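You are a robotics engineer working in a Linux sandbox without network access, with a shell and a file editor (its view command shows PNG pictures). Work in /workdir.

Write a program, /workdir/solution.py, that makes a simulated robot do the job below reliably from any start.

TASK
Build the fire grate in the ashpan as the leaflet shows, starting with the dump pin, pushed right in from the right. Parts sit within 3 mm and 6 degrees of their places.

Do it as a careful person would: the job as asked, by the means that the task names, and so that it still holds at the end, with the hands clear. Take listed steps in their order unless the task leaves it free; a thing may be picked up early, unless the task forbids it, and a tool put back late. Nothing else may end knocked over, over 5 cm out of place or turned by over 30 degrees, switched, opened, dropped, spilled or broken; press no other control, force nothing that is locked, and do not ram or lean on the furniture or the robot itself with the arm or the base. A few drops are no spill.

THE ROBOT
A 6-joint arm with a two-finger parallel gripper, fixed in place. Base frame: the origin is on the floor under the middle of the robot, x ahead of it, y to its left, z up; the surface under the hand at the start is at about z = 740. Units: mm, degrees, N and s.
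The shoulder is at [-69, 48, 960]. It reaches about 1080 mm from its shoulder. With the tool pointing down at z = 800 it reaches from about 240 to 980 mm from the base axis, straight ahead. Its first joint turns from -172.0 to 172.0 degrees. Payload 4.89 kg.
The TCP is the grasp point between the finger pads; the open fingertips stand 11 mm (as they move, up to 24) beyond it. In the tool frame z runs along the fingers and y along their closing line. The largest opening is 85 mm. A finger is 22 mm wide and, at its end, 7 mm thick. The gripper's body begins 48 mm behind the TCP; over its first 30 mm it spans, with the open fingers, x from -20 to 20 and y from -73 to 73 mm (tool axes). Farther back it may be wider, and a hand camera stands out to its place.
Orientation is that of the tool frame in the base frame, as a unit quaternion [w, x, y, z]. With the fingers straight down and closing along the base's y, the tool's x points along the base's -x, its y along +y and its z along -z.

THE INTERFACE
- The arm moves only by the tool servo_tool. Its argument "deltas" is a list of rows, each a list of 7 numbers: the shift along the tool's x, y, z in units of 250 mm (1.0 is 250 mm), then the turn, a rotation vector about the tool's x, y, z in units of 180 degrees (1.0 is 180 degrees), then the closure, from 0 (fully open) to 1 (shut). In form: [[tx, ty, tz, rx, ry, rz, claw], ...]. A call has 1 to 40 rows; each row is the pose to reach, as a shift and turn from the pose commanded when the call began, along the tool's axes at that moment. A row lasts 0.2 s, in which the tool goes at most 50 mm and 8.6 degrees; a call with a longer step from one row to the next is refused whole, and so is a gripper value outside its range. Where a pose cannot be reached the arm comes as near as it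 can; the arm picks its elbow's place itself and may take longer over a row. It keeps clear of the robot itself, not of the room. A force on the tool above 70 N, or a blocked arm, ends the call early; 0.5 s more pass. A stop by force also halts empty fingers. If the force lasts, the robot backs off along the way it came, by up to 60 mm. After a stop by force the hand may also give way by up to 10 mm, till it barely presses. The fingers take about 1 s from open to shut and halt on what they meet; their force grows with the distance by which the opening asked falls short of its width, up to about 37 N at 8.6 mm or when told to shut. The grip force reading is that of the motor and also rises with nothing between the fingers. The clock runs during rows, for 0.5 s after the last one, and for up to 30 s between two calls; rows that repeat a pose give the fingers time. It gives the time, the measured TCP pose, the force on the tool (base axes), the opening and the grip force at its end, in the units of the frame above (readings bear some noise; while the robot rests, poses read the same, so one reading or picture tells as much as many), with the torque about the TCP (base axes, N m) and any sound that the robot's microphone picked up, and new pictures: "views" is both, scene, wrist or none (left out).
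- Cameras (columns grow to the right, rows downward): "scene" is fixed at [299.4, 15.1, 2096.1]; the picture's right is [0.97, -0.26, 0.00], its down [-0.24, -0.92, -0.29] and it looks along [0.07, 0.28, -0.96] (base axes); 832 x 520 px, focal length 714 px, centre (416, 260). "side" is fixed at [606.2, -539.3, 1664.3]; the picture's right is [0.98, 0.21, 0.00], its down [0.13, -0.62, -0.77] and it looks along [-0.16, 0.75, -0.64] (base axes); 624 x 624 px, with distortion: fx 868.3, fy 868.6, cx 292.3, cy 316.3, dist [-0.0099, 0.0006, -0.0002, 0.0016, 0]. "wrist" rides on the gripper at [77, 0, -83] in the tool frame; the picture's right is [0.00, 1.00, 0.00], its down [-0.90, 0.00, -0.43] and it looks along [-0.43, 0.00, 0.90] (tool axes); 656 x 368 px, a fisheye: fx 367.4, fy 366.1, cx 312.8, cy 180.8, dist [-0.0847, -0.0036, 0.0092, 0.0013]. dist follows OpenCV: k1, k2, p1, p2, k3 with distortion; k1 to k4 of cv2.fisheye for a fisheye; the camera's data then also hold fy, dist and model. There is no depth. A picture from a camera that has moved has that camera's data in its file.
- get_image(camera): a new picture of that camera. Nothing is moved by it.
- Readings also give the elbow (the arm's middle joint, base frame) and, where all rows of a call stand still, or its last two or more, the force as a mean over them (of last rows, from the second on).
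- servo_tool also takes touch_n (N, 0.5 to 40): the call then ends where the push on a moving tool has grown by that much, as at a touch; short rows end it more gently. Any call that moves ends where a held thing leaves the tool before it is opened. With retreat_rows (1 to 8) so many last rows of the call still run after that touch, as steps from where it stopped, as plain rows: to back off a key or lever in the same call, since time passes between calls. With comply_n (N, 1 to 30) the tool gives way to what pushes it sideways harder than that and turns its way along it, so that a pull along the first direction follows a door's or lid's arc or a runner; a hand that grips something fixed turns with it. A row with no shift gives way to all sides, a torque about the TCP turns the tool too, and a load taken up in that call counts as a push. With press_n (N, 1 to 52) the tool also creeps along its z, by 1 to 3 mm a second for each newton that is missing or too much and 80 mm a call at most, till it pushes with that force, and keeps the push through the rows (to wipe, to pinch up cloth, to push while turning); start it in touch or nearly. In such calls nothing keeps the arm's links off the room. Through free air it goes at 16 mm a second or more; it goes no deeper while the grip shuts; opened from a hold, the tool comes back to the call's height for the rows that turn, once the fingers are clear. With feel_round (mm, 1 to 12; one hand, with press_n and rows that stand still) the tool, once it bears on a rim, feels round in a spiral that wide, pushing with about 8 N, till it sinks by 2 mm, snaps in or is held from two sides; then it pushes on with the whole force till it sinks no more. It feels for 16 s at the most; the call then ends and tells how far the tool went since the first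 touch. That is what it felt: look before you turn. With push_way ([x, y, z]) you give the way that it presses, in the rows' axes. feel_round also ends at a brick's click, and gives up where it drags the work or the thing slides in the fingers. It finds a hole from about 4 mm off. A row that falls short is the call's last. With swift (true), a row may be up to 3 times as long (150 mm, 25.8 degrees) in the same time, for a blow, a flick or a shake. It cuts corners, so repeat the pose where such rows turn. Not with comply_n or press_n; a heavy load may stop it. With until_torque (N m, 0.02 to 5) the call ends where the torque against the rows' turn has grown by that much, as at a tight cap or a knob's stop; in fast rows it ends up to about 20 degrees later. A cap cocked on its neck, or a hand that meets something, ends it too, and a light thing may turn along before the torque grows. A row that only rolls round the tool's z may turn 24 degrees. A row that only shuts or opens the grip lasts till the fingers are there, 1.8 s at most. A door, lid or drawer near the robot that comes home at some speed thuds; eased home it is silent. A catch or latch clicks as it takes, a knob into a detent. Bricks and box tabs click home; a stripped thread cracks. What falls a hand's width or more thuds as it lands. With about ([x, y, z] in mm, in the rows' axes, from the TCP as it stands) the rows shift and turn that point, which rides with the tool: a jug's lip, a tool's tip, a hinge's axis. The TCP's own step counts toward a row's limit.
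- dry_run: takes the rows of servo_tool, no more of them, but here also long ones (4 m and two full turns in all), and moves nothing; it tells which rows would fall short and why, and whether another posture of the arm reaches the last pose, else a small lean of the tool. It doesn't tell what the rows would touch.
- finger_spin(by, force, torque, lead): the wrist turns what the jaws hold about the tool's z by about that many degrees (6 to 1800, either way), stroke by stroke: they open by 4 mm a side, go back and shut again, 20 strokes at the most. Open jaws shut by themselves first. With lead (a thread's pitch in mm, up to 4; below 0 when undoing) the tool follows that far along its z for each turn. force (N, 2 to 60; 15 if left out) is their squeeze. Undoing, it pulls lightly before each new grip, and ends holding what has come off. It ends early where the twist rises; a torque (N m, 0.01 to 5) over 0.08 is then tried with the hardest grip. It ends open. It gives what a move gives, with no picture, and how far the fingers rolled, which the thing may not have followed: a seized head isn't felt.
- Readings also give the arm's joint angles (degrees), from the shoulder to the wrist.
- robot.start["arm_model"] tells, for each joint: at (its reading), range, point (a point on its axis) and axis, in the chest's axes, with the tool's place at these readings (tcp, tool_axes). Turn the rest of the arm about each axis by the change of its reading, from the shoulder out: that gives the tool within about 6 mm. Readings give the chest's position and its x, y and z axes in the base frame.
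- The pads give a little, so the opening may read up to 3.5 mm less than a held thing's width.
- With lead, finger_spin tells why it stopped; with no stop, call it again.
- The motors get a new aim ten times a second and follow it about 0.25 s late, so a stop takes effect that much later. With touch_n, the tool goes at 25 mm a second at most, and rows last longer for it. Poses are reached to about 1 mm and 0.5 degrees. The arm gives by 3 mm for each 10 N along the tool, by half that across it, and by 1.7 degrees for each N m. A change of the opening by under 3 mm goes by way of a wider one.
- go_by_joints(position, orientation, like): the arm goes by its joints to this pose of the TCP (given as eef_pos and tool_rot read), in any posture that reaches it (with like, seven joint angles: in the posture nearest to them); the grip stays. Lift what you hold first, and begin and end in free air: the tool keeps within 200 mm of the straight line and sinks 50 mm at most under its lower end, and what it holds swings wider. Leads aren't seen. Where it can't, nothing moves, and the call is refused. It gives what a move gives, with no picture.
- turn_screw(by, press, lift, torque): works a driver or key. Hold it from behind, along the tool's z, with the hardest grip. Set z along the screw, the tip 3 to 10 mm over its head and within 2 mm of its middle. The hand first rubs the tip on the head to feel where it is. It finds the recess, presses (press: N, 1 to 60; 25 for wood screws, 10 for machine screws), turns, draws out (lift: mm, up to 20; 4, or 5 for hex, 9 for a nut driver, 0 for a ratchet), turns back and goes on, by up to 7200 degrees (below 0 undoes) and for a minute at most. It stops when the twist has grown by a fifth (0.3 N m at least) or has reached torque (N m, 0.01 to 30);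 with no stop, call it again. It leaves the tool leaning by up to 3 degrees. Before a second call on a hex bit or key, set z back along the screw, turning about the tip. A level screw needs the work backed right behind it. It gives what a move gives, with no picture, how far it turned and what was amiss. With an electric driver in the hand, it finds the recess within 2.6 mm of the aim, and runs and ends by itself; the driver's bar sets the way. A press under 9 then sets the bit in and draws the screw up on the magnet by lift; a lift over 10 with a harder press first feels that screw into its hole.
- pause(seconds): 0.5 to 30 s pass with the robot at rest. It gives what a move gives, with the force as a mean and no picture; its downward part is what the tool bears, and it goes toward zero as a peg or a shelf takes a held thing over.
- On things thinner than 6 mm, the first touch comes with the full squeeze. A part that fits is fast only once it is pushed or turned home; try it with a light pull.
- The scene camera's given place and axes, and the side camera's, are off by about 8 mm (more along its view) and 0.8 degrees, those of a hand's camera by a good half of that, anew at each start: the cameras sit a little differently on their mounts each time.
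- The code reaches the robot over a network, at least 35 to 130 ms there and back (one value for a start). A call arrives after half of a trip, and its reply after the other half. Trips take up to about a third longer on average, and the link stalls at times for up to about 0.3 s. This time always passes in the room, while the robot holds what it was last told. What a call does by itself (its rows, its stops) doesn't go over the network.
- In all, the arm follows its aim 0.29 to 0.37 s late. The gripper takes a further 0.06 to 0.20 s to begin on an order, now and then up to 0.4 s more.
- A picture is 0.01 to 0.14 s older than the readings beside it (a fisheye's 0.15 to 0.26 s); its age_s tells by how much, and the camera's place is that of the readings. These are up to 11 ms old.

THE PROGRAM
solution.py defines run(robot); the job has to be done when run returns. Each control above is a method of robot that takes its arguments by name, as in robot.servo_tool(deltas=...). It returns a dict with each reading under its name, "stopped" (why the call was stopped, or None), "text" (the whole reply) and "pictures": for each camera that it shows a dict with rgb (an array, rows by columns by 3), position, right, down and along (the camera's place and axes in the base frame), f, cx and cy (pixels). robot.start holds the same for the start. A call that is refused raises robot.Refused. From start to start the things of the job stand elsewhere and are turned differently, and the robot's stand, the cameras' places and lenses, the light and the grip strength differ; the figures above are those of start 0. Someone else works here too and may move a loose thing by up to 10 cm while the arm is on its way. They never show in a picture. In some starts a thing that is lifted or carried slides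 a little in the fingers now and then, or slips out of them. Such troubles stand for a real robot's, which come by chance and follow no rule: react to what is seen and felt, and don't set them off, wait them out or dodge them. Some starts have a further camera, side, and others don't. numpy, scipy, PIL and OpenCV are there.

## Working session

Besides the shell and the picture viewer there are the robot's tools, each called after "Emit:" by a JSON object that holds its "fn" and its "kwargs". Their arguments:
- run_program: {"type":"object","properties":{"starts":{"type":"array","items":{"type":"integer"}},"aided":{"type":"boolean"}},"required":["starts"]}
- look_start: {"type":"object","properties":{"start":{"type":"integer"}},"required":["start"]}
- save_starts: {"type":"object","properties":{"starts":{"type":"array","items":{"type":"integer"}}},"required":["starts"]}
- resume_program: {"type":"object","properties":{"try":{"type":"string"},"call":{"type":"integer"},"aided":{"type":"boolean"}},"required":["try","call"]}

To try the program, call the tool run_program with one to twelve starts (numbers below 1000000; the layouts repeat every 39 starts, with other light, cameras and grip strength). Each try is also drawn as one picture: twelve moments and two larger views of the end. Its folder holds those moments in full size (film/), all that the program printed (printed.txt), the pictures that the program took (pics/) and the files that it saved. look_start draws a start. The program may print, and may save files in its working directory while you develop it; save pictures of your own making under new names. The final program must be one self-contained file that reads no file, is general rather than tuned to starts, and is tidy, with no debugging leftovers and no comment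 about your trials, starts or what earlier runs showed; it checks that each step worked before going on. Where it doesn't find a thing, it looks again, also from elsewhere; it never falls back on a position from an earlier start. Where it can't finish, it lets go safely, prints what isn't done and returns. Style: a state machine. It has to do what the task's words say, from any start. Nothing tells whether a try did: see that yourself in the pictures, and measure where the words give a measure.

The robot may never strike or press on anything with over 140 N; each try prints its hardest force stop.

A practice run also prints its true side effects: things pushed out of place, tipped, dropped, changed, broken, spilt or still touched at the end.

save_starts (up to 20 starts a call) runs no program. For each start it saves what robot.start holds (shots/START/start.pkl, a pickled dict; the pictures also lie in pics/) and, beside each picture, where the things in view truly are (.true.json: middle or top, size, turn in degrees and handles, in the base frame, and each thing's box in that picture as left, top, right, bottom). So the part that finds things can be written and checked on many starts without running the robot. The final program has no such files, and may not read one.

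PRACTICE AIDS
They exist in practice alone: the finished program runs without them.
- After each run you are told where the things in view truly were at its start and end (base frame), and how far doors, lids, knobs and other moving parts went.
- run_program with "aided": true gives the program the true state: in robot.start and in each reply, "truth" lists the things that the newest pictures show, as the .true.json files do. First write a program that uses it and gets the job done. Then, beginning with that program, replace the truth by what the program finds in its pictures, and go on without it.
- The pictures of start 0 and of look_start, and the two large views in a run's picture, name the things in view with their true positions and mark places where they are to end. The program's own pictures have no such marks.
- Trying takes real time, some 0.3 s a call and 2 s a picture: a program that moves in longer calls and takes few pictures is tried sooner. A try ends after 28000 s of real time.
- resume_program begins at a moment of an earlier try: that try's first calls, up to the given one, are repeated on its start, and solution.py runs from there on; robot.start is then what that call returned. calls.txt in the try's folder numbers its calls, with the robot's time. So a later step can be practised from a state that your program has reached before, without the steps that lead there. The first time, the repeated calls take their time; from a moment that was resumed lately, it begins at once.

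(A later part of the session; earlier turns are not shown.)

View /workdir/runs/003_start3/pics/000_side.png

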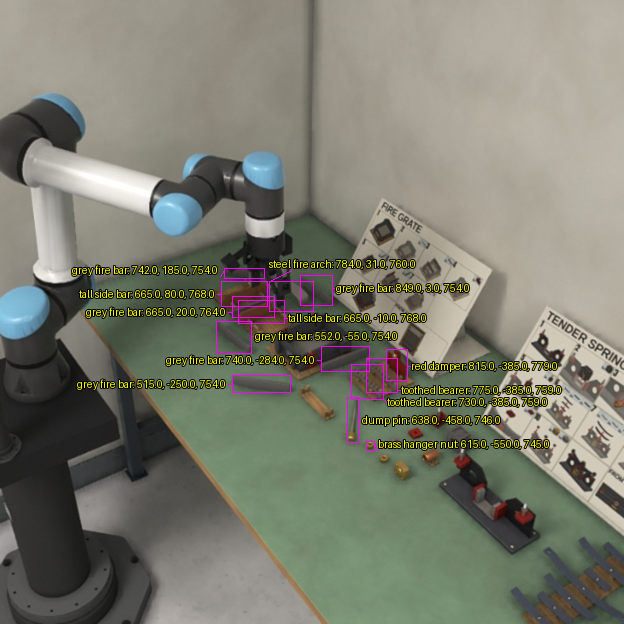

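```bash
cd /workdir; python3 -c "
import cv2,numpy as np
for g in range(7):
    ims=[cv2.imread(f'shots/{i%39}/pics/000_scene.png') for i in range(g*6,g*6+6)]
    cv2.imwrite(f'v/m{g}.png',np.vstack([np.hstack(ims[k:k+2]) for k in (0,2,4)]))
"; python3 - <<'E'
import json,glob,numpy as np
for s in range(39):
    seen={}
    for f in glob.glob(f'/workdir/shots/{s}/pics/*.true.json'):
        for t in json.load(open(f))['things']:
            seen[(t['name'],tuple(t['centre']))]=t
    T=list(seen.values())
    d=[t for t in T if t['name']=='red damper'][0]
    a=np.radians(d['yaw']);R=np.array([[np.cos(a),np.sin(a)],[-np.sin(a),np.cos(a)]])
    o=''
    for t in sorted(T,key=lambda t:t['name']):
        if t['name'] in('dump pin','grey fire bar','steel fire arch','tall side bar','toothed bearer'):
            p=R@(np.array(t['centre'][:2])-d['centre'][:2])
            o+=f" {t['name'][:2] if t['name'][:2]!='to' else 'be'}({p[0]:.0f},{p[1]:.0f},{t['centre'][2]:.0f},y{(t['yaw']-d['yaw']+180)%360-180:.0f},t{t['tilt']})"
    print(s,d['centre'],d['yaw'],o)
E
```

```text
0 [707.0, 374.0, 779.0] -45.0  du(2,-175,748,y35,t0) gr(-430,-1,754,y61,t0) gr(-250,-226,743,y22,t90) gr(-436,-150,764,y0,t0) gr(-405,-149,764,y0,t0) gr(-75,-318,754,y-147,t0) gr(-158,-305,754,y23,t0) st(-602,-280,760,y131,t0) ta(-466,-149,768,y0,t0) ta(-375,-149,768,y0,t0) be(-1,-84,759,y0,t0) be(-0,-40,759,y0,t0)
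1 [815.0, -385.0, 779.0] -90.0  du(75,-159,746,y-170,t2) gr(-601,-194,754,y-2,t0) gr(-573,-238,754,y-178,t0) gr(-268,-166,754,y179,t0) gr(-300,-262,754,y172,t0) gr(-69,-319,754,y-42,t0) gr(-199,-312,754,y48,t0) st(-566,-46,760,y6,t0) ta(-465,-150,768,y0,t0) ta(-375,-150,768,y0,t0) be(-0,-85,759,y0,t0) be(-0,-40,759,y0,t0)
2 [742.0, 339.0, 779.0] -45.0  du(10,-259,748,y144,t4) gr(-547,-223,754,y-173,t0) gr(-495,-150,764,y0,t0) gr(-260,-273,754,y-153,t0) gr(-405,-149,764,y0,t0) gr(-392,-7,754,y-126,t0) gr(-47,-153,754,y-127,t0) st(-571,8,760,y139,t0) ta(-465,-149,768,y0,t0) ta(-375,-149,768,y0,t0) be(-0,-85,759,y0,t0) be(-0,-40,759,y0,t0)
3 [815.0, -385.0, 779.0] -90.0  du(73,-177,746,y-42,t2) gr(-570,-73,754,y144,t0) gr(-330,-263,754,y97,t0) gr(-388,34,754,y92,t0) gr(-405,-150,764,y0,t0) gr(-135,-300,754,y135,t0) gr(-101,-75,754,y-3,t0) st(-416,-31,760,y-171,t0) ta(-465,-150,768,y0,t0) ta(-375,-150,768,y0,t0) be(-0,-85,759,y0,t0) be(-0,-40,759,y0,t0)
4 [707.0, 374.0, 779.0] -45.0  du(47,-192,746,y175,t67) gr(-619,-152,754,y-108,t0) gr(-496,-149,764,y0,t0) gr(-448,-262,754,y87,t0) gr(-549,-39,754,y178,t0) gr(-55,-123,755,y-76,t1) gr(-272,-272,754,y-151,t0) st(-368,8,760,y5,t0) ta(-466,-149,768,y0,t0) ta(-375,-149,768,y0,t0) be(-1,-84,759,y0,t0) be(-0,-40,759,y0,t0)
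5 [671.0, 410.0, 779.0] -45.0  du(-8,-323,746,y77,t2) gr(-525,-150,764,y0,t0) gr(-571,-99,754,y18,t0) gr(-192,-269,754,y-113,t0) gr(-404,-150,764,y0,t0) gr(-472,-9,754,y-38,t0) gr(-267,-148,754,y-1,t0) st(-302,16,760,y-4,t0) ta(-465,-149,768,y0,t0) ta(-374,-149,768,y0,t0) be(1,-84,759,y0,t0) be(-0,-40,759,y0,t0)
6 [865.0, -185.0, 779.0] -90.0  du(-112,-189,752,y-117,t4) gr(-605,-195,754,y16,t0) gr(-257,-274,754,y-66,t0) gr(-384,48,754,y-93,t0) gr(-188,-5,743,y-89,t90) gr(-345,-150,764,y0,t0) gr(-275,-138,754,y-175,t0) st(-410,-32,760,y-6,t0) ta(-465,-150,768,y0,t0) ta(-375,-150,768,y0,t0) be(-0,-85,759,y0,t0) be(-0,-40,759,y0,t0)
7 [848.0, 374.0, 779.0] -45.0  du(82,-191,746,y-101,t2) gr(-525,-149,764,y0,t0) gr(-591,-115,754,y-9,t0) gr(-549,-37,754,y179,t0) gr(-405,-149,764,y0,t0) gr(-134,-293,754,y-79,t0) gr(-260,-263,755,y-19,t1) st(-395,-1,760,y21,t0) ta(-465,-148,768,y0,t0) ta(-375,-149,768,y0,t0) be(-1,-84,759,y0,t0) be(-0,-40,759,y0,t0)
8 [671.0, 410.0, 779.0] -45.0  du(-30,-134,746,y-161,t45) gr(-286,-247,754,y-86,t0) gr(-610,-171,754,y116,t0) gr(-337,-281,754,y86,t0) gr(-478,8,754,y49,t0) gr(-178,-266,755,y-19,t1) gr(-115,1,743,y41,t90) st(-291,-6,760,y-155,t0) ta(-465,-149,768,y0,t0) ta(-374,-149,768,y0,t0) be(1,-84,759,y0,t0) be(4,-39,759,y0,t0)
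9 [777.0, 374.0, 779.0] -45.0  du(-45,-216,748,y75,t0) gr(-489,21,754,y20,t0) gr(-560,-119,754,y177,t0) gr(-435,-149,764,y0,t0) gr(-342,-37,754,y87,t0) gr(-260,-288,754,y-96,t0) gr(-315,-149,764,y0,t0) st(-627,-94,760,y-83,t0) ta(-465,-148,768,y0,t0) ta(-375,-148,768,y0,t0) be(-0,-83,759,y0,t0) be(1,-39,759,y0,t0)
10 [707.0, 374.0, 779.0] -45.0  du(51,-245,748,y161,t4) gr(-447,-257,754,y-107,t0) gr(-578,-154,754,y-158,t0) gr(-436,-150,764,y0,t0) gr(-322,-272,754,y-2,t0) gr(-182,-247,755,y-50,t1) gr(-212,4,754,y-61,t0) st(-455,100,760,y-111,t0) ta(-466,-149,768,y0,t0) ta(-375,-149,768,y0,t0) be(-1,-84,759,y0,t0) be(-0,-40,759,y0,t0)
11 [813.0, 268.0, 779.0] -45.0  du(42,-192,746,y-29,t23) gr(-561,-246,743,y158,t90) gr(-587,-158,754,y147,t0) gr(-435,-149,764,y0,t0) gr(-405,-149,764,y0,t0) gr(-93,-304,754,y-77,t0) gr(-301,-287,754,y-92,t0) st(-366,-38,760,y-2,t0) ta(-465,-150,768,y0,t0) ta(-375,-149,768,y0,t0) be(-1,-84,759,y0,t0) be(-0,-40,759,y0,t0)
12 [864.0, -335.0, 779.0] -90.0  du(-42,-168,748,y-41,t4) gr(-589,-166,754,y5,t0) gr(-495,-149,764,y0,t0) gr(-435,-149,764,y0,t0) gr(-324,-250,754,y-90,t0) gr(-332,-25,754,y87,t0) gr(-150,1,754,y-81,t0) st(-526,2,760,y20,t0) ta(-465,-149,768,y0,t0) ta(-375,-149,768,y0,t0) be(-0,-84,759,y0,t0) be(-0,-39,759,y0,t0)
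13 [919.0, 374.0, 779.0] -45.0  du(6,-270,748,y-67,t0) gr(-202,-246,758,y-12,t8) gr(-496,-149,764,y0,t0) gr(-583,-187,754,y-179,t0) gr(-465,-54,754,y-91,t0) gr(-272,-83,754,y3,t0) gr(-315,-150,764,y0,t0) st(-478,-4,760,y176,t0) ta(-466,-149,768,y0,t0) ta(-375,-149,768,y0,t0) be(-1,-84,759,y0,t0) be(-0,-40,759,y0,t0)
14 [813.0, 410.0, 779.0] -45.0  du(51,-192,746,y7,t2) gr(-607,-104,754,y-98,t0) gr(-583,-199,754,y-59,t0) gr(-435,-149,764,y0,t0) gr(-135,-262,754,y147,t0) gr(-277,-52,754,y-7,t0) gr(-375,-271,754,y71,t0) st(-501,38,760,y-60,t0) ta(-465,-150,768,y0,t0) ta(-375,-150,768,y0,t0) be(-0,-85,759,y0,t0) be(-0,-40,759,y0,t0)
15 [707.0, 374.0, 779.0] -45.0  du(60,-288,746,y-127,t2) gr(-525,-149,764,y0,t0) gr(-496,-149,764,y0,t0) gr(-233,-301,754,y4,t0) gr(-569,-118,754,y7,t0) gr(-291,-91,755,y25,t1) gr(-274,-247,754,y-6,t0) st(-417,1,760,y-32,t0) ta(-466,-149,768,y0,t0) ta(-375,-149,768,y0,t0) be(-1,-84,759,y0,t0) be(-0,-40,759,y0,t0)
16 [884.0, 339.0, 779.0] -45.0  du(-64,-175,746,y65,t2) gr(-575,-97,754,y131,t0) gr(-501,-252,754,y-95,t0) gr(-457,4,754,y149,t0) gr(-406,-150,764,y0,t0) gr(-325,-288,754,y-1,t0) gr(-324,11,754,y-123,t0) st(-241,-333,760,y107,t0) ta(-465,-150,768,y0,t0) ta(-375,-149,768,y0,t0) be(-0,-85,759,y0,t0) be(-0,-40,759,y0,t0)
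17 [777.0, 304.0, 779.0] -45.0  du(112,-170,746,y108,t2) gr(-441,-255,754,y90,t0) gr(-619,-183,754,y77,t0) gr(-562,-53,754,y-5,t0) gr(-268,-267,754,y-99,t0) gr(-276,-120,754,y178,t0) gr(-124,-279,754,y43,t0) st(-457,-12,760,y-26,t0) ta(-465,-149,768,y0,t0) ta(-374,-149,768,y0,t0) be(1,-84,759,y0,t0) be(1,-39,759,y0,t0)
18 [742.0, 410.0, 779.0] -45.0  du(56,-238,746,y-144,t2) gr(-525,-150,764,y0,t0) gr(-495,-150,764,y0,t0) gr(-499,-252,754,y81,t0) gr(-549,-110,754,y-3,t0) gr(-226,-293,754,y-81,t0) gr(-330,-267,754,y-13,t0) st(-372,-35,760,y0,t0) ta(-465,-149,768,y0,t0) ta(-375,-150,768,y0,t0) be(-0,-85,759,y0,t0) be(-0,-40,759,y0,t0)
19 [742.0, 339.0, 779.0] -45.0  du(104,-120,746,y-73,t2) gr(-585,-162,754,y-76,t0) gr(-495,-150,764,y0,t0) gr(-300,-3,754,y-94,t0) gr(-363,-35,754,y-96,t0) gr(-214,-240,743,y-72,t90) gr(-315,-149,764,y0,t0) st(-461,112,760,y-107,t0) ta(-465,-149,768,y0,t0) ta(-375,-149,768,y0,t0) be(-0,-85,759,y0,t0) be(-0,-40,759,y0,t0)
20 [714.0, -285.0, 779.0] -90.0  du(86,-258,746,y-107,t2) gr(-560,-83,754,y-176,t0) gr(-465,40,754,y-165,t0) gr(-331,-280,754,y-106,t0) gr(-192,-309,754,y-5,t0) gr(-303,-25,754,y163,t0) gr(-195,14,754,y-88,t0) st(-641,-17,760,y-60,t0) ta(-465,-149,768,y0,t0) ta(-375,-149,768,y0,t0) be(-0,-84,759,y0,t0) be(-0,-39,759,y0,t0)
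21 [714.0, -285.0, 779.0] -90.0  du(34,-142,746,y171,t2) gr(-426,-265,754,y-114,t0) gr(-606,-138,754,y129,t0) gr(-224,7,754,y-76,t0) gr(-240,-265,755,y-8,t1) gr(-273,-211,754,y174,t0) gr(-134,-235,743,y84,t90) st(-467,81,760,y-95,t0) ta(-465,-149,768,y0,t0) ta(-375,-149,768,y0,t0) be(-0,-84,759,y0,t0) be(-0,-39,759,y0,t0)
22 [814.0, -285.0, 779.0] -90.0  du(100,27,746,y-100,t2) gr(-513,-243,754,y-92,t0) gr(-604,-110,754,y-135,t0) gr(-435,-149,764,y0,t0) gr(-274,-298,754,y102,t0) gr(-174,-254,754,y95,t0) gr(-196,-30,762,y90,t0) st(-472,5,760,y171,t0) ta(-465,-149,768,y0,t0) ta(-375,-149,768,y0,t0) be(-0,-84,759,y0,t0) be(-0,-39,759,y0,t0)
23 [884.0, 410.0, 779.0] -45.0  du(-28,-123,746,y174,t2) gr(-591,-165,754,y-171,t0) gr(-552,-243,754,y177,t0) gr(-436,-150,764,y0,t0) gr(-216,-242,754,y-122,t0) gr(-506,-25,754,y-61,t0) gr(-57,-312,754,y-143,t0) st(-148,6,760,y-174,t0) ta(-465,-150,768,y0,t0) ta(-375,-150,768,y0,t0) be(-0,-85,759,y0,t0) be(-0,-40,759,y0,t0)
24 [813.0, 410.0, 779.0] -45.0  du(71,-234,746,y15,t2) gr(-593,-208,754,y144,t0) gr(-495,-150,764,y0,t0) gr(-435,-149,764,y0,t0) gr(-211,-236,754,y-88,t0) gr(-119,-304,754,y-131,t0) gr(-279,-61,754,y-169,t0) st(-530,35,760,y-28,t0) ta(-465,-150,768,y0,t0) ta(-375,-150,768,y0,t0) be(-0,-85,759,y0,t0) be(-0,-40,759,y0,t0)
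25 [742.0, 339.0, 779.0] -45.0  du(57,-186,746,y78,t2) gr(-525,-149,764,y0,t0) gr(-500,-238,758,y174,t8) gr(-617,-178,754,y136,t0) gr(-544,-40,754,y-86,t0) gr(-274,-31,754,y173,t0) gr(-112,-296,754,y4,t0) st(-400,6,760,y0,t0) ta(-465,-149,768,y0,t0) ta(-375,-149,768,y0,t0) be(-0,-85,759,y0,t0) be(-0,-40,759,y0,t0)
26 [848.0, 445.0, 779.0] -45.0  du(-82,-170,750,y-140,t6) gr(-276,-190,754,y20,t0) gr(-495,-150,764,y0,t0) gr(-435,-149,764,y0,t0) gr(-603,-97,754,y-137,t0) gr(-344,-149,764,y0,t0) gr(-191,-291,754,y12,t0) st(-428,-4,760,y-27,t0) ta(-465,-149,768,y0,t0) ta(-375,-149,768,y0,t0) be(-0,-85,759,y0,t0) be(-0,-40,759,y0,t0)
27 [707.0, 516.0, 779.0] -45.0  du(107,-196,746,y-107,t2) gr(-559,-239,754,y-93,t0) gr(-495,-150,764,y0,t0) gr(-279,-183,743,y173,t90) gr(-189,-284,754,y19,t0) gr(-370,-56,754,y-92,t0) gr(-564,-79,754,y-2,t0) st(-321,-1,760,y-171,t0) ta(-465,-150,768,y0,t0) ta(-375,-150,768,y0,t0) be(-0,-85,759,y0,t0) be(-0,-40,759,y0,t0)
28 [15.0, -814.0, 779.0] 180.0  du(108,-219,746,y115,t2) gr(-561,-47,754,y-164,t0) gr(-593,-203,754,y172,t0) gr(-232,-226,754,y77,t0) gr(-345,-283,754,y-90,t0) gr(-345,-149,764,y0,t0) gr(-183,-31,762,y-92,t0) st(-343,11,760,y170,t0) ta(-465,-149,768,y0,t0) ta(-375,-149,768,y0,t0) be(0,-84,759,y0,t0) be(0,-39,759,y0,t0)
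29 [671.0, 410.0, 779.0] -45.0  du(100,-187,746,y102,t2) gr(-261,-250,748,y20,t76) gr(-529,-57,754,y90,t0) gr(-390,-255,754,y80,t0) gr(-592,-149,754,y170,t0) gr(-45,-274,754,y-75,t0) gr(-315,-149,764,y0,t0) st(-248,-5,760,y16,t0) ta(-465,-149,768,y0,t0) ta(-374,-149,768,y0,t0) be(1,-84,759,y0,t0) be(-0,-40,759,y0,t0)
30 [813.0, 410.0, 779.0] -45.0  du(-81,-35,746,y-91,t2) gr(-525,-150,764,y0,t0) gr(-556,-182,754,y-178,t0) gr(-608,-185,754,y3,t0) gr(-404,-150,764,y0,t0) gr(-344,-287,754,y-6,t0) gr(-261,-258,755,y171,t1) st(-411,-29,760,y-169,t0) ta(-465,-150,768,y0,t0) ta(-375,-150,768,y0,t0) be(-0,-85,759,y0,t0) be(-0,-40,759,y0,t0)
31 [707.0, 445.0, 779.0] -45.0  du(83,-179,748,y23,t0) gr(-584,-116,754,y-65,t0) gr(-559,-220,754,y51,t0) gr(-202,-309,754,y123,t0) gr(-413,-252,754,y79,t0) gr(-202,4,754,y85,t0) gr(-48,-308,754,y-117,t0) st(-382,-30,760,y2,t0) ta(-465,-150,768,y0,t0) ta(-375,-149,768,y0,t0) be(-0,-85,759,y0,t0) be(-0,-40,759,y0,t0)
32 [813.0, 410.0, 779.0] -45.0  du(73,-170,746,y21,t2) gr(-525,-150,764,y0,t0) gr(-280,-216,754,y12,t0) gr(-466,-247,754,y94,t0) gr(-613,-122,754,y-166,t0) gr(-344,-22,754,y-4,t0) gr(-133,-288,754,y-119,t0) st(-483,-12,760,y153,t0) ta(-465,-150,768,y0,t0) ta(-375,-150,768,y0,t0) be(-0,-85,759,y0,t0) be(-0,-40,759,y0,t0)
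33 [884.0, 339.0, 779.0] -45.0  du(-25,-193,748,y107,t0) gr(-252,-11,759,y155,t10) gr(-491,-23,754,y-1,t0) gr(-278,-206,754,y-5,t0) gr(-406,-150,764,y0,t0) gr(-564,-206,754,y-170,t0) gr(-163,-289,754,y-87,t0) st(-396,-4,760,y14,t0) ta(-465,-150,768,y0,t0) ta(-375,-149,768,y0,t0) be(-0,-85,759,y0,t0) be(-0,-40,759,y0,t0)
34 [742.0, 339.0, 779.0] -45.0  du(100,-276,746,y-150,t2) gr(-481,35,754,y62,t0) gr(-598,-214,754,y166,t0) gr(-520,-53,754,y90,t0) gr(-215,-247,754,y-80,t0) gr(-345,-150,764,y0,t0) gr(-276,-301,754,y84,t0) st(-313,-19,760,y-168,t0) ta(-465,-149,768,y0,t0) ta(-375,-149,768,y0,t0) be(-0,-85,759,y0,t0) be(-0,-40,759,y0,t0)
35 [777.0, 445.0, 779.0] -45.0  du(103,-214,746,y-103,t2) gr(-278,-274,754,y-57,t0) gr(-564,-152,757,y66,t7) gr(-276,-97,754,y-172,t0) gr(-497,-254,754,y102,t0) gr(-16,-192,754,y81,t0) gr(-178,-144,765,y165,t0) st(-461,-21,760,y-16,t0) ta(-465,-149,768,y0,t0) ta(-375,-148,768,y0,t0) be(1,-84,759,y0,t0) be(1,-39,759,y0,t0)
36 [742.0, 410.0, 779.0] -45.0  du(-46,-248,746,y-172,t2) gr(-612,-122,754,y32,t0) gr(-351,-54,754,y-89,t0) gr(-563,-79,743,y177,t90) gr(-404,-150,764,y0,t0) gr(-425,-262,754,y-98,t0) gr(-281,-264,754,y126,t0) st(-389,14,760,y-177,t0) ta(-465,-149,768,y0,t0) ta(-375,-150,768,y0,t0) be(-0,-85,759,y0,t0) be(-0,-40,759,y0,t0)
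37 [813.0, 339.0, 779.0] -45.0  du(8,-257,748,y95,t0) gr(-607,-115,754,y-63,t0) gr(-495,-150,764,y0,t0) gr(-435,-149,764,y0,t0) gr(-263,-233,754,y63,t0) gr(-345,-150,764,y0,t0) gr(-178,8,754,y-96,t0) st(-426,-34,760,y-11,t0) ta(-465,-150,768,y0,t0) ta(-375,-149,768,y0,t0) be(-0,-85,759,y0,t0) be(-0,-40,759,y0,t0)
38 [374.0, -777.0, 779.0] -135.0  du(34,-165,746,y-22,t2) gr(-571,-193,754,y-17,t0) gr(-495,-148,764,y0,t0) gr(-289,-257,754,y89,t0) gr(-583,-74,754,y89,t0) gr(-148,11,754,y110,t0) gr(-258,-196,762,y-113,t0) st(-352,-20,760,y-10,t0) ta(-465,-148,768,y0,t0) ta(-375,-148,768,y0,t0) be(-0,-83,759,y0,t0) be(1,-39,759,y0,t0)
```

```bash
cd /workdir; cat > common.py <<'E'
import json,glob,pickle,numpy as np,cv2
def truth(s):
    seen={}
    for f in glob.glob(f'/workdir/shots/{s}/pics/*.true.json'):
        for t in json.load(open(f))['things']:
            seen[(t['name'],tuple(t['centre']))]=t
    return list(seen.values())
def start(s): return pickle.load(open(f'/workdir/shots/{s}/start.pkl','rb'))
def project(c,P):
    P=np.asarray(P,float)-c['position']
    x=P@np.asarray(c['right']);y=P@np.asarray(c['down']);z=P@np.asarray(c['along'])
    fy=c.get('fy',c['f'])
    if c.get('model')=='fisheye':
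        r=np.hypot(x,y);th=np.arctan2(r,z);k=c['dist'];t2=th*th
        td=th*(1+t2*(k[0]+t2*(k[1]+t2*(k[2]+t2*k[3]))));s=td/np.maximum(r,1e-9)
        return np.stack([c['f']*x*s+c['cx'],fy*y*s+c['cy']],-1)
    x=x/z;y=y/z
    if 'dist' in c:
        k1,k2,p1,p2,k3=c['dist'];r2=x*x+y*y;g=1+r2*(k1+r2*(k2+r2*k3))
        x,y=x*g+2*p1*x*y+p2*(r2+2*x*x),y*g+p1*(r2+2*y*y)+2*p2*x*y
    return np.stack([c['f']*x+c['cx'],fy*y+c['cy']],-1)
def ortho(c,o,yaw,xr,yr,z,res=1.0):
    a=np.radians(yaw);ex=np.array([np.cos(a),np.sin(a),0]);ey=np.array([-np.sin(a),np.cos(a),0])
    X,Y=np.meshgrid(np.arange(xr[0],xr[1],res),np.arange(yr[1],yr[0],-res))
    P=np.array([o[0],o[1],z])+X[...,None]*ex+Y[...,None]*ey
    uv=project(c,P).astype(np.float32)
    return cv2.remap(c['rgb'],uv[...,0],uv[...,1],cv2.INTER_CUBIC)
E
python3 - <<'E'
from common import *
ims=[]
for s in range(39):
    d=[t for t in truth(s) if t['name']=='red damper'][0]
    im=ortho(start(s)['pictures']['scene'],d['centre'],d['yaw'],(-720,200),(-420,180),750,1.5)
    cv2.putText(im,str(s),(5,25),0,0.9,(255,255,0),2)
    ims.append(im[...,::-1])
ims+=[ims[0]*0]*9
for g in range(4):
    cv2.imwrite(f'v/m{g}.png',np.vstack([np.hstack(ims[g*12+k:g*12+k+3]) for k in (0,3,6,9)]))
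E
```

```text
(no output)
```

View /workdir/v/m1.png

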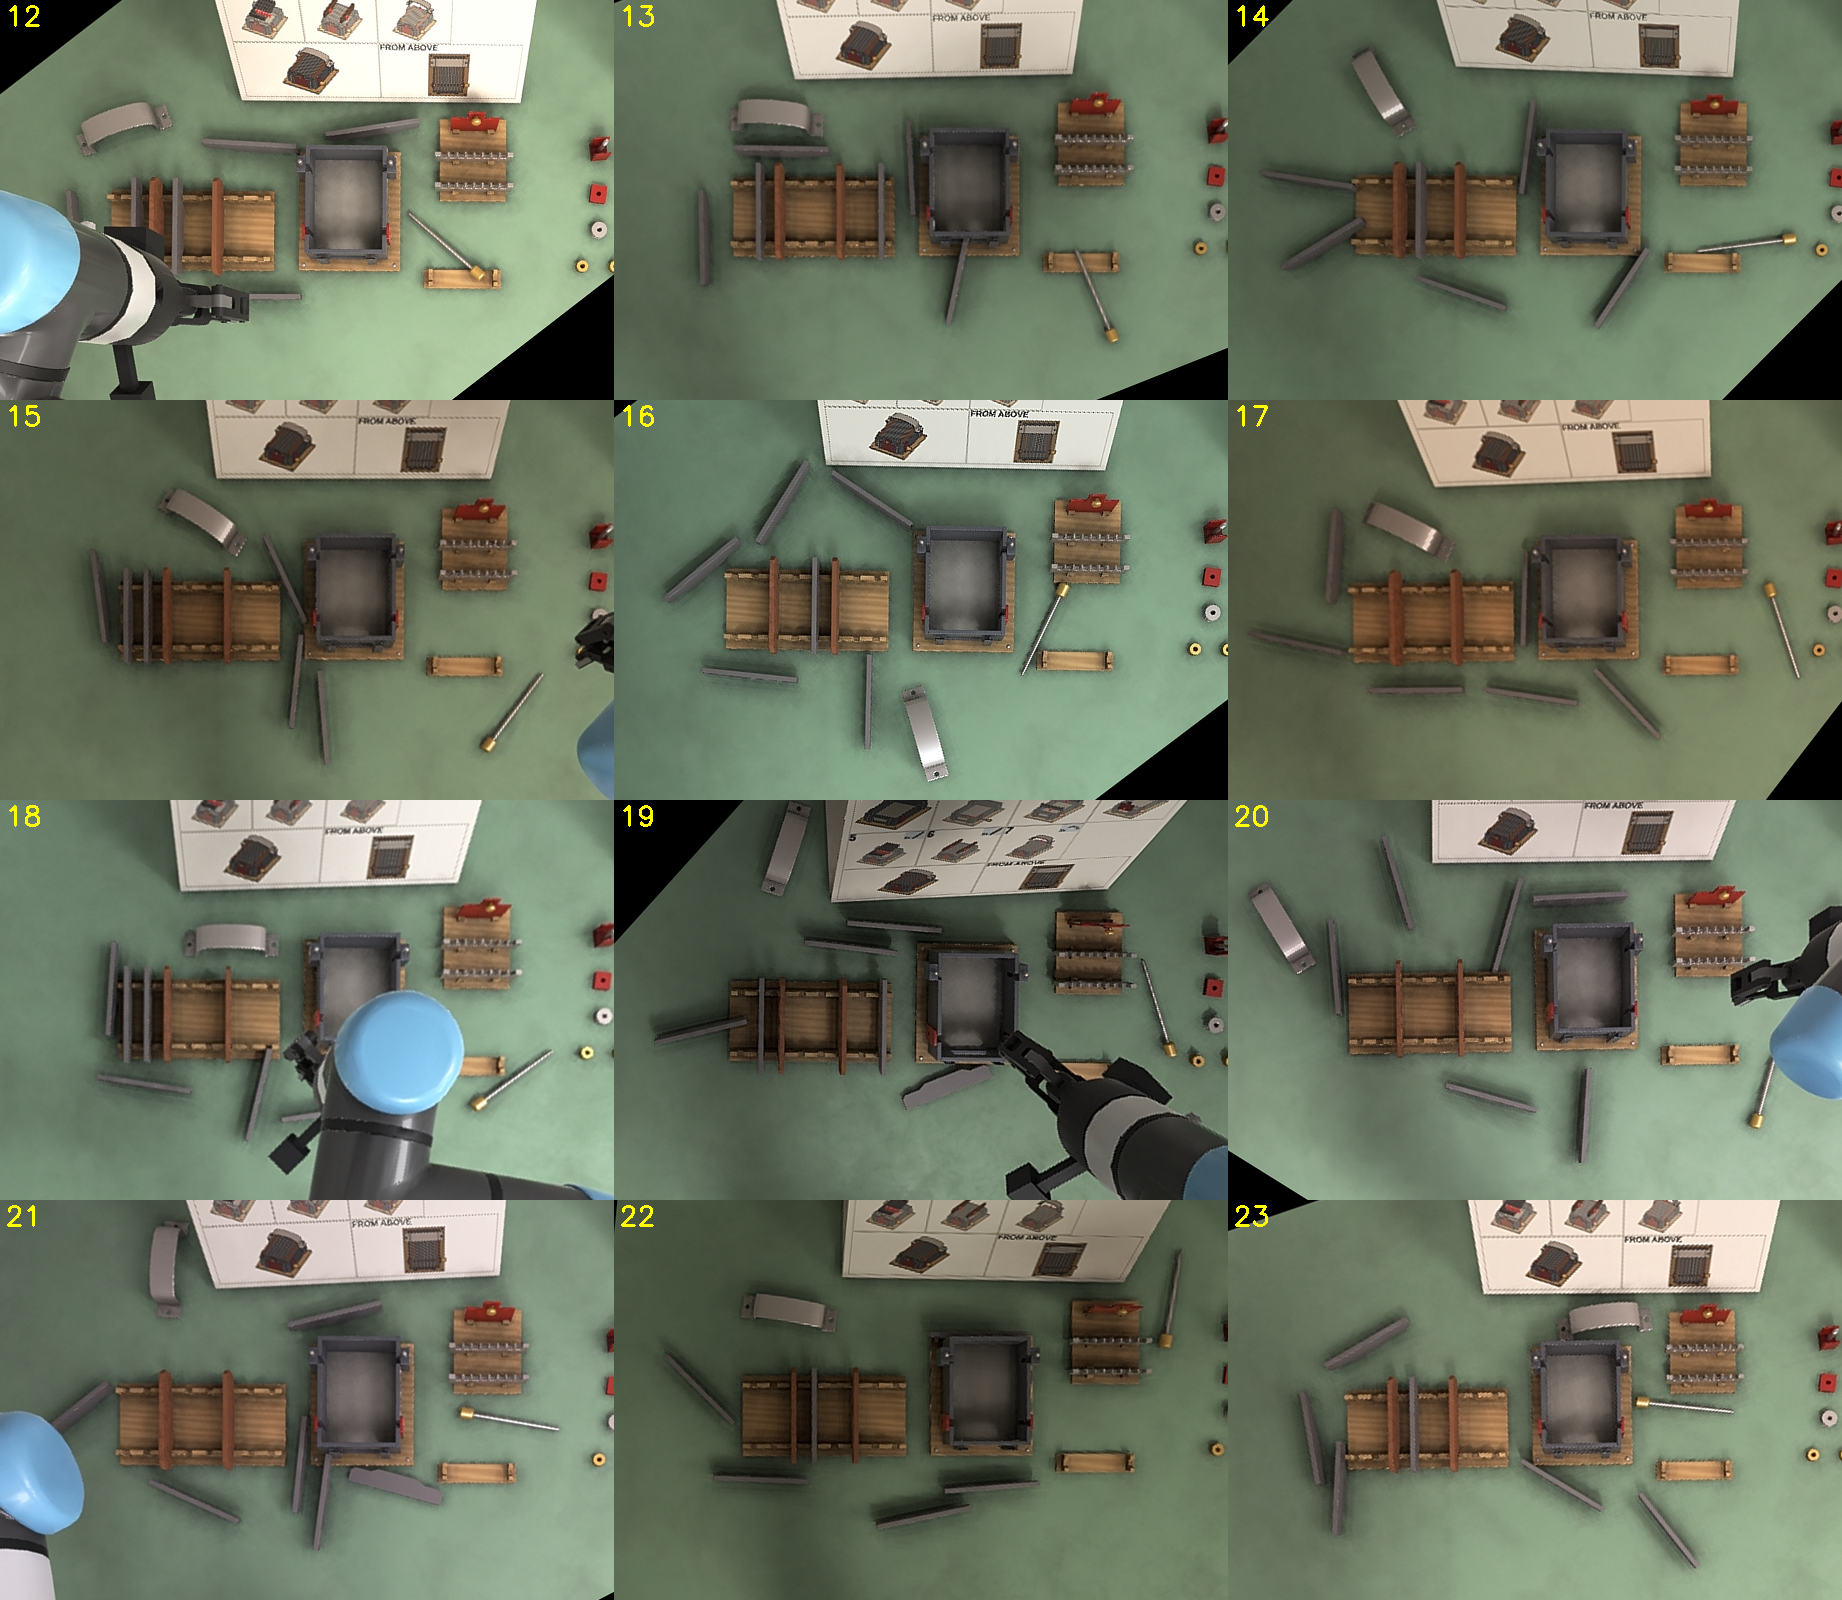

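View /workdir/v/m2.png

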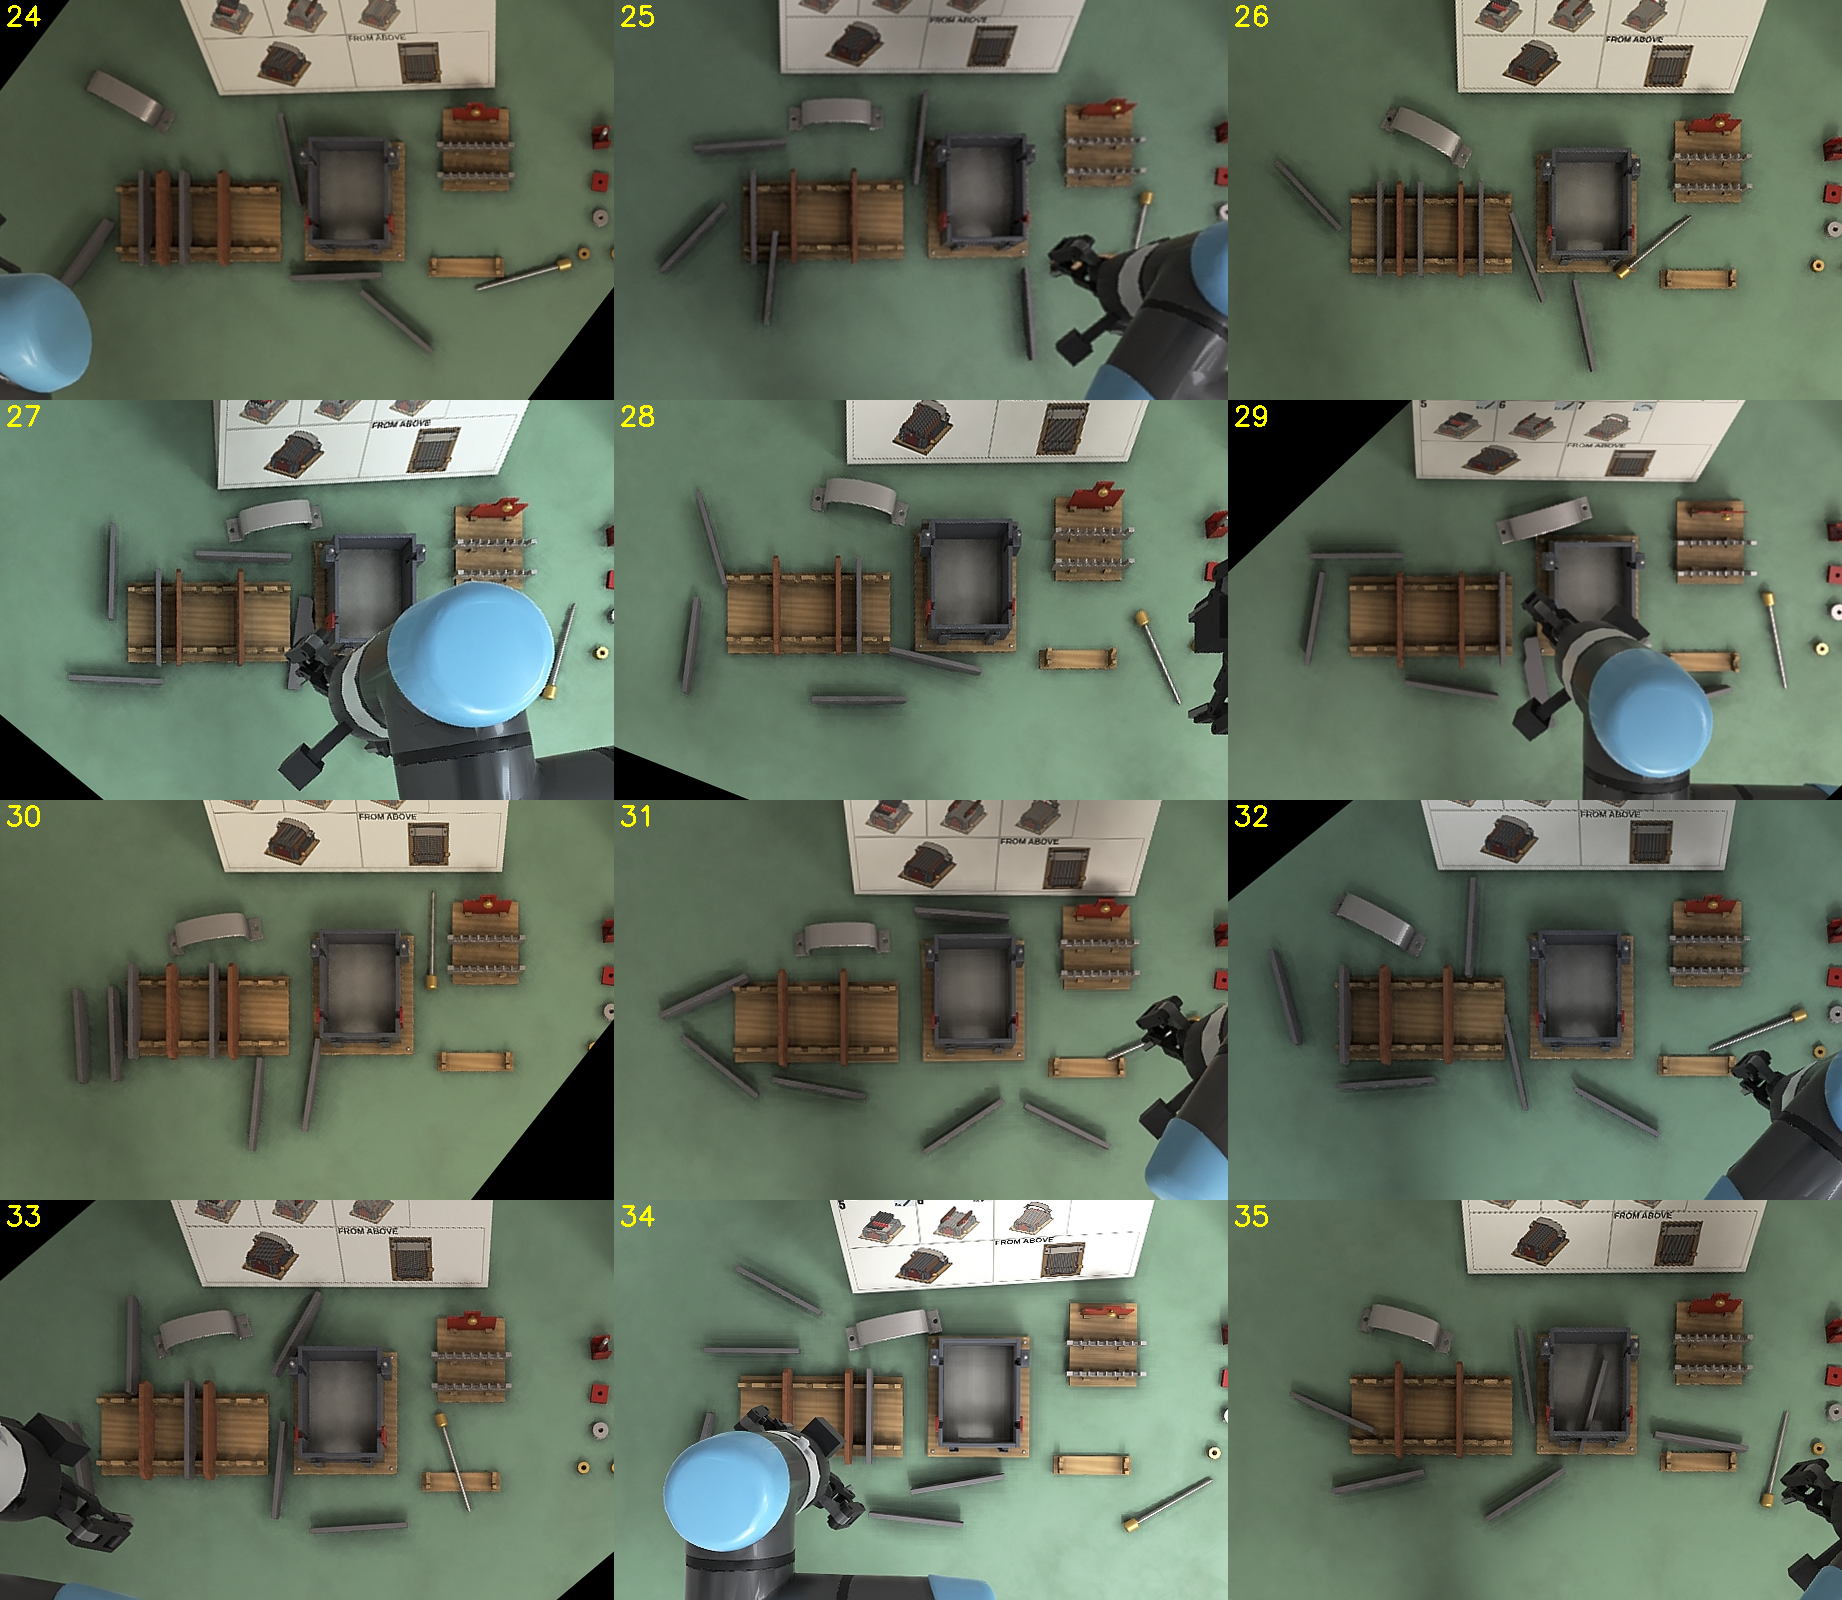

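```bash
cd /workdir; cat > explib.py <<'E'
import numpy as np, cv2, pickle
from scipy.spatial.transform import Rotation as Rot
def q2R(q): return Rot.from_quat([q[1],q[2],q[3],q[0]]).as_matrix()
def R2q(R):
    q=Rot.from_matrix(R).as_quat(); return [float(q[3]),float(q[0]),float(q[1]),float(q[2])]
def Rz(d): return Rot.from_euler('z',d,degrees=True).as_matrix()
def Rx(d): return Rot.from_euler('x',d,degrees=True).as_matrix()
def Ry(d): return Rot.from_euler('y',d,degrees=True).as_matrix()
DOWN=np.diag([-1.,1,-1])
CAMP=np.array([77.,0,-83]); CAMA=np.array([-0.4308,0,0.9025])
class Arm:
    def __init__(s,robot):
        s.r=robot; s.upd(robot.start); s.claw=0.; s.n=0
    def upd(s,o):
        s.o=o; s.p=np.array(o['eef_pos'],float); s.R=q2R(o['tool_rot'])
    def move(s,p,R=None,claw=None,step=40,astep=7,hold=1,**kw):
        if R is None:R=s.R
        if claw is not None:s.claw=claw
        d=s.R.T@(np.array(p,float)-s.p); rv=Rot.from_matrix(s.R.T@R).as_rotvec(degrees=True)
        n=int(max(1,np.ceil(np.linalg.norm(d)/step),np.ceil(np.linalg.norm(rv)/astep)))
        rows=[[*(d*min(k,n)/n/250),*(rv*min(k,n)/n/180),s.claw] for k in range(1,n+1+hold)]
        o=s.r.servo_tool(deltas=[[float(x) for x in r] for r in rows[:40]],**kw); s.upd(o)
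        if o['stopped']: print('STOP',o['stopped'])
        return o
    def pic(s,name,cam='wrist'):
        o=s.r.get_image(camera=cam); c=o['pictures'][cam]
        pickle.dump(dict(c,p=s.p,R=s.R),open(name+'.pkl','wb'))
        return c
def campose(target,dist,R):
    "tool position so that the camera looks at target from dist"
    return np.array(target,float)-R@CAMA*dist-R@CAMP
E
cat explib.py > solution.py; cat >> solution.py <<'E'
def run(robot):
    a=Arm(robot)
    K=Rz(-45); O=np.array([707,374,0.])+K@np.array([-190,-110,0])
    W=lambda x,y,z:O+K@np.array([x,y,z],float)
    def look(name,t,dist,yaw,tilt):
        # yaw 0: camera on the near side, looking to the back; tilt = look angle from straight down
        R=K@Rz(90+yaw)@Ry(25.5-tilt)@DOWN
        p=campose(W(*t),dist,R)
        a.move([*a.p[:2],max(a.p[2],p[2],930)])
        a.move([*p[:2],max(a.p[2],p[2])],R)
        o=a.move(p,R,hold=2)
        print(name,p.round(1),a.p,o['joint angles'])
        a.pic(name)
    look('top',(0,0,760),300,0,0)
    look('leaf',(0,260,880),330,0,55)
    for i,x in enumerate((-130,-20,90)):
        for j,(y,z) in enumerate(((190,790),(245,870),(290,940))):
            look(f'leaf{i}{j}',(x,y,z),190,0,55)
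    look('pan0',(0,0,790),190,0,0)
    look('pan1',(0,-60,780),190,0,40)
    look('pan2',(0,50,790),180,0,25)
    look('pan3',(50,0,780),200,90,45)
    look('pan4',(-50,0,780),200,-90,40)
    look('bear0',(190,60,770),190,0,0)
    look('bear1',(190,60,780),200,0,40)
    look('bear2',(190,70,780),200,90,35)
    look('rack0',(-230,-40,770),230,0,0)
    look('rack1',(-200,-40,770),210,-90,35)
    look('pin',(190,-70,750),180,0,10)
    look('arch',(-412,-170,760),200,0,35)
    look('bar',(-60,-116,745),190,0,0)
E
```

```text
(no output)
```

Emit:
{"fn": "run_program", "kwargs": {"starts": [0], "aided": true}}

```text
start 0: the program ran to its end; ended at 130 s after 96 calls; force stops 0; side effects: none; picture: runs/004_start0/film.png
truly, at the start (base frame, mm): tall side bar middle [272.0, 598.0, 768.0], turned -45.0 degrees; grey fire bar middle [402.0, 677.0, 754.0], turned 16.0 degrees; grey fire bar middle [371.0, 391.0, 743.0], turned -23.0 degrees; grey fire bar middle [293.0, 576.0, 764.0], turned -45.0 degrees; grey fire bar middle [315.0, 555.0, 764.0], turned -45.0 degrees; grey fire bar middle [429.0, 202.0, 754.0], turned 168.0 degrees; grey fire bar middle [380.0, 270.0, 754.0], turned -22.0 degrees; tall side bar middle [336.0, 534.0, 768.0], turned -45.0 degrees; toothed bearer middle [647.0, 315.0, 759.0], turned -45.0 degrees; toothed bearer middle [679.0, 346.0, 759.0], turned -45.0 degrees; red damper middle [707.0, 374.0, 779.0], turned -45.0 degrees; dump pin middle [585.0, 249.0, 748.0], turned -10.0 degrees; steel fire arch middle [83.0, 602.0, 760.0], turned 86.0 degrees
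truly, at the end (base frame, mm): tall side bar middle [272.0, 598.0, 768.0], turned -45.0 degrees; grey fire bar middle [402.0, 677.0, 754.0], turned 16.0 degrees; grey fire bar middle [371.0, 391.0, 743.0], turned -23.0 degrees; grey fire bar middle [293.0, 576.0, 764.0], turned -45.0 degrees; grey fire bar middle [315.0, 555.0, 764.0], turned -45.0 degrees; grey fire bar middle [429.0, 202.0, 754.0], turned 168.0 degrees; grey fire bar middle [380.0, 270.0, 754.0], turned -22.0 degrees; tall side bar middle [336.0, 534.0, 768.0], turned -45.0 degrees; toothed bearer middle [647.0, 315.0, 759.0], turned -45.0 degrees; toothed bearer middle [679.0, 346.0, 759.0], turned -45.0 degrees; red damper middle [707.0, 374.0, 779.0], turned -45.0 degrees; dump pin middle [585.0, 249.0, 748.0], turned -10.0 degrees; steel fire arch middle [83.0, 602.0, 760.0], turned 86.0 degrees; fire grate leaflet middle [688.0, 618.0, 873.0], turned -47.0 degrees; brass hanger nut middle [682.0, 117.0, 745.0], turned -45.0 degrees; steel centre nut middle [739.0, 138.0, 746.0], turned -45.0 degrees
top [518.7 454.4 952. ] [518.  454.3 953. ] [34.6, 38.2, 0.0, 63.5, 76.6, 94.7, -9.4]
leaf [ 563.8  499.5 1034.9] [ 564.   499.8 1034.5] [31.6, 18.3, 0.0, 96.8, 143.6, 83.4, -11.6]
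leaf00 [503.5 623.  864.6] [502.5 622.3 866.2] [44.4, 37.7, 0.0, 95.8, 163.3, 89.7, -0.4]
leaf01 [542.4 661.9 944.6] [542.5 662.1 944.5] [44.4, 37.6, 0.0, 81.7, 149.0, 89.7, -0.8]
leaf02 [ 574.2  693.8 1014.6] [ 575.   693.5 1013.9] [44.4, 39.6, 0.0, 67.1, 136.4, 89.6, -0.7]
leaf10 [581.3 545.3 864.6] [582.4 545.3 864.3] [34.3, 36.7, 0.0, 97.5, 162.8, 84.8, -9.0]
leaf11 [620.2 584.2 944.6] [619.8 584.5 945.2] [35.2, 36.1, 0.0, 83.9, 149.2, 85.2, -8.6]
leaf12 [ 652.   616.  1014.6] [ 651.9  615.8 1014.8] [35.7, 38.0, 0.0, 69.5, 136.6, 85.2, -8.1]
leaf20 [659.1 467.5 864.6] [659.3 466.2 864.8] [24.6, 36.9, 0.0, 96.8, 161.8, 80.5, -17.7]
leaf21 [698.  506.4 944.6] [698.3 506.3 944.1] [26.1, 36.7, 0.0, 83.1, 148.3, 80.6, -16.6]
leaf22 [ 729.8  538.2 1014.6] [ 730.6  537.7 1014.3] [27.3, 38.7, 0.0, 68.2, 135.2, 81.3, -15.5]
pan0 [518.7 454.4 871.9] [517.4 453.6 872.4] [34.5, 41.6, 0.0, 70.1, 86.4, 94.6, -9.2]
pan1 [433.5 369.2 864.4] [434.3 369.4 864.1] [27.7, 13.0, 0.0, 126.8, 153.5, 85.4, -16.9]
pan2 [530.3 466.  869.5] [529.3 467.9 872.3] [33.2, 31.0, 0.0, 91.2, 121.8, 89.8, -11.4]
pan3 [559.3 366.1 868.8] [559.9 366.7 869.3] [17.0, 28.2, 0.0, 96.1, 114.7, 73.0, -119.7]
pan4 [436.  489.5 872.1] [509.4 416.9 928.8] [28.9, 29.1, 0.0, 82.2, 93.8, 86.8, -175.4]
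bear0 [695.5 362.5 851.9] [693.6 363.3 851.9] [22.5, 54.9, 0.0, 49.0, 80.3, 99.7, -20.9]
bear1 [648.1 315.1 872.1] [647.2 314.4 870.6] [13.9, 27.6, 0.0, 102.7, 142.8, 82.8, -30.3]
bear2 [696.5 327.9 874.7] [696.6 327.2 873.9] [13.7, 38.5, 0.0, 77.4, 111.0, 82.1, -121.9]
rack0 [327.8 588.7 891.9] [328.8 588.9 891. ] [52.3, 40.1, 0.0, 69.7, 84.6, 86.7, 6.5]
rack1 [303.3 565.5 872.8] [303.8 565.4 872.1] [57.9, 27.3, 0.0, 97.4, 122.7, 99.5, 103.1]
pin [594.4 261.4 826.7] [594.  263.6 827.4] [16.3, 32.8, 0.0, 93.6, 112.9, 97.3, -27.8]
arch [ 65.6 583.9 854.7] [ 66.3 582.1 854.8] [78.2, 21.9, 0.0, 112.6, 142.5, 95.0, 32.5]
bar [394.3 414.8 826.9] [393.3 414.  825. ] [38.0, 31.1, 0.0, 96.3, 101.9, 93.2, -6.2]
```

```bash
cd /workdir; ls runs/004_start0 runs/004_start0/pics | head -80; head -20 runs/004_start0/calls.txt; cat >> common.py <<'E'
def montage(ims,cols,name,scale=1):
    ims=[cv2.resize(i,None,fx=scale,fy=scale,interpolation=cv2.INTER_CUBIC) for i in ims]
    h=max(i.shape[0] for i in ims);w=max(i.shape[1] for i in ims)
    ims=[np.pad(i,((0,h-i.shape[0]),(0,w-i.shape[1]),(0,0))) for i in ims]
    while len(ims)%cols: ims.append(ims[0]*0)
    cv2.imwrite(name,np.vstack([np.hstack(ims[k:k+cols]) for k in range(0,len(ims),cols)])[...,::-1])
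def ld(f): return pickle.load(open(f,'rb'))
E
python3 - <<'E'
from common import *
d='runs/004_start0/'
montage([ld(d+n+'.pkl')['rgb'][::-1,::-1] for n in ['leaf02','leaf22','leaf01','leaf21','leaf00','leaf20']],2,'v/a.png',1.4)
E
```

```text
runs/004_start0:
arch.pkl
bar.pkl
bear0.pkl
bear1.pkl
bear2.pkl
calls.txt
film
film.png
leaf.pkl
leaf00.pkl
leaf01.pkl
leaf02.pkl
leaf10.pkl
leaf11.pkl
leaf12.pkl
leaf20.pkl
leaf21.pkl
leaf22.pkl
pan0.pkl
pan1.pkl
pan2.pkl
pan3.pkl
pan4.pkl
pics
pin.pkl
printed.txt
rack0.pkl
rack1.pkl
solution.py
top.pkl

runs/004_start0/pics:
000_scene.json
000_scene.png
000_side.json
000_side.png
000_wrist.json
000_wrist.png
005_wrist.json
005_wrist.png
010_wrist.json
010_wrist.png
014_wrist.json
014_wrist.png
019_wrist.json
019_wrist.png
024_wrist.json
024_wrist.png
029_wrist.json
029_wrist.png
034_wrist.json
034_wrist.png
038_wrist.json
038_wrist.png
043_wrist.json
043_wrist.png
048_wrist.json
048_wrist.png
053_wrist.json
053_wrist.png
058_wrist.json
058_wrist.png
062_wrist.json
062_wrist.png
067_wrist.json
067_wrist.png
073_wrist.json
073_wrist.png
078_wrist.json
078_wrist.png
083_wrist.json
083_wrist.png
088_wrist.json
088_wrist.png
093_wrist.json
093_wrist.png
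098_wrist.json
098_wrist.png
103_wrist.json
1 1.1 s servo_tool
2 4.2 s servo_tool
3 5.7 s servo_tool
4 5.8 s get_image
5 7.3 s servo_tool
6 9.8 s servo_tool
7 11.0 s servo_tool
8 11.1 s get_image
9 12.2 s servo_tool
10 13.9 s servo_tool
11 16.0 s servo_tool
12 16.1 s get_image
13 17.4 s servo_tool
14 18.7 s servo_tool
15 20.1 s servo_tool
16 20.2 s get_image
17 21.5 s servo_tool
18 22.8 s servo_tool
19 24.1 s servo_tool
20 24.2 s get_image
```

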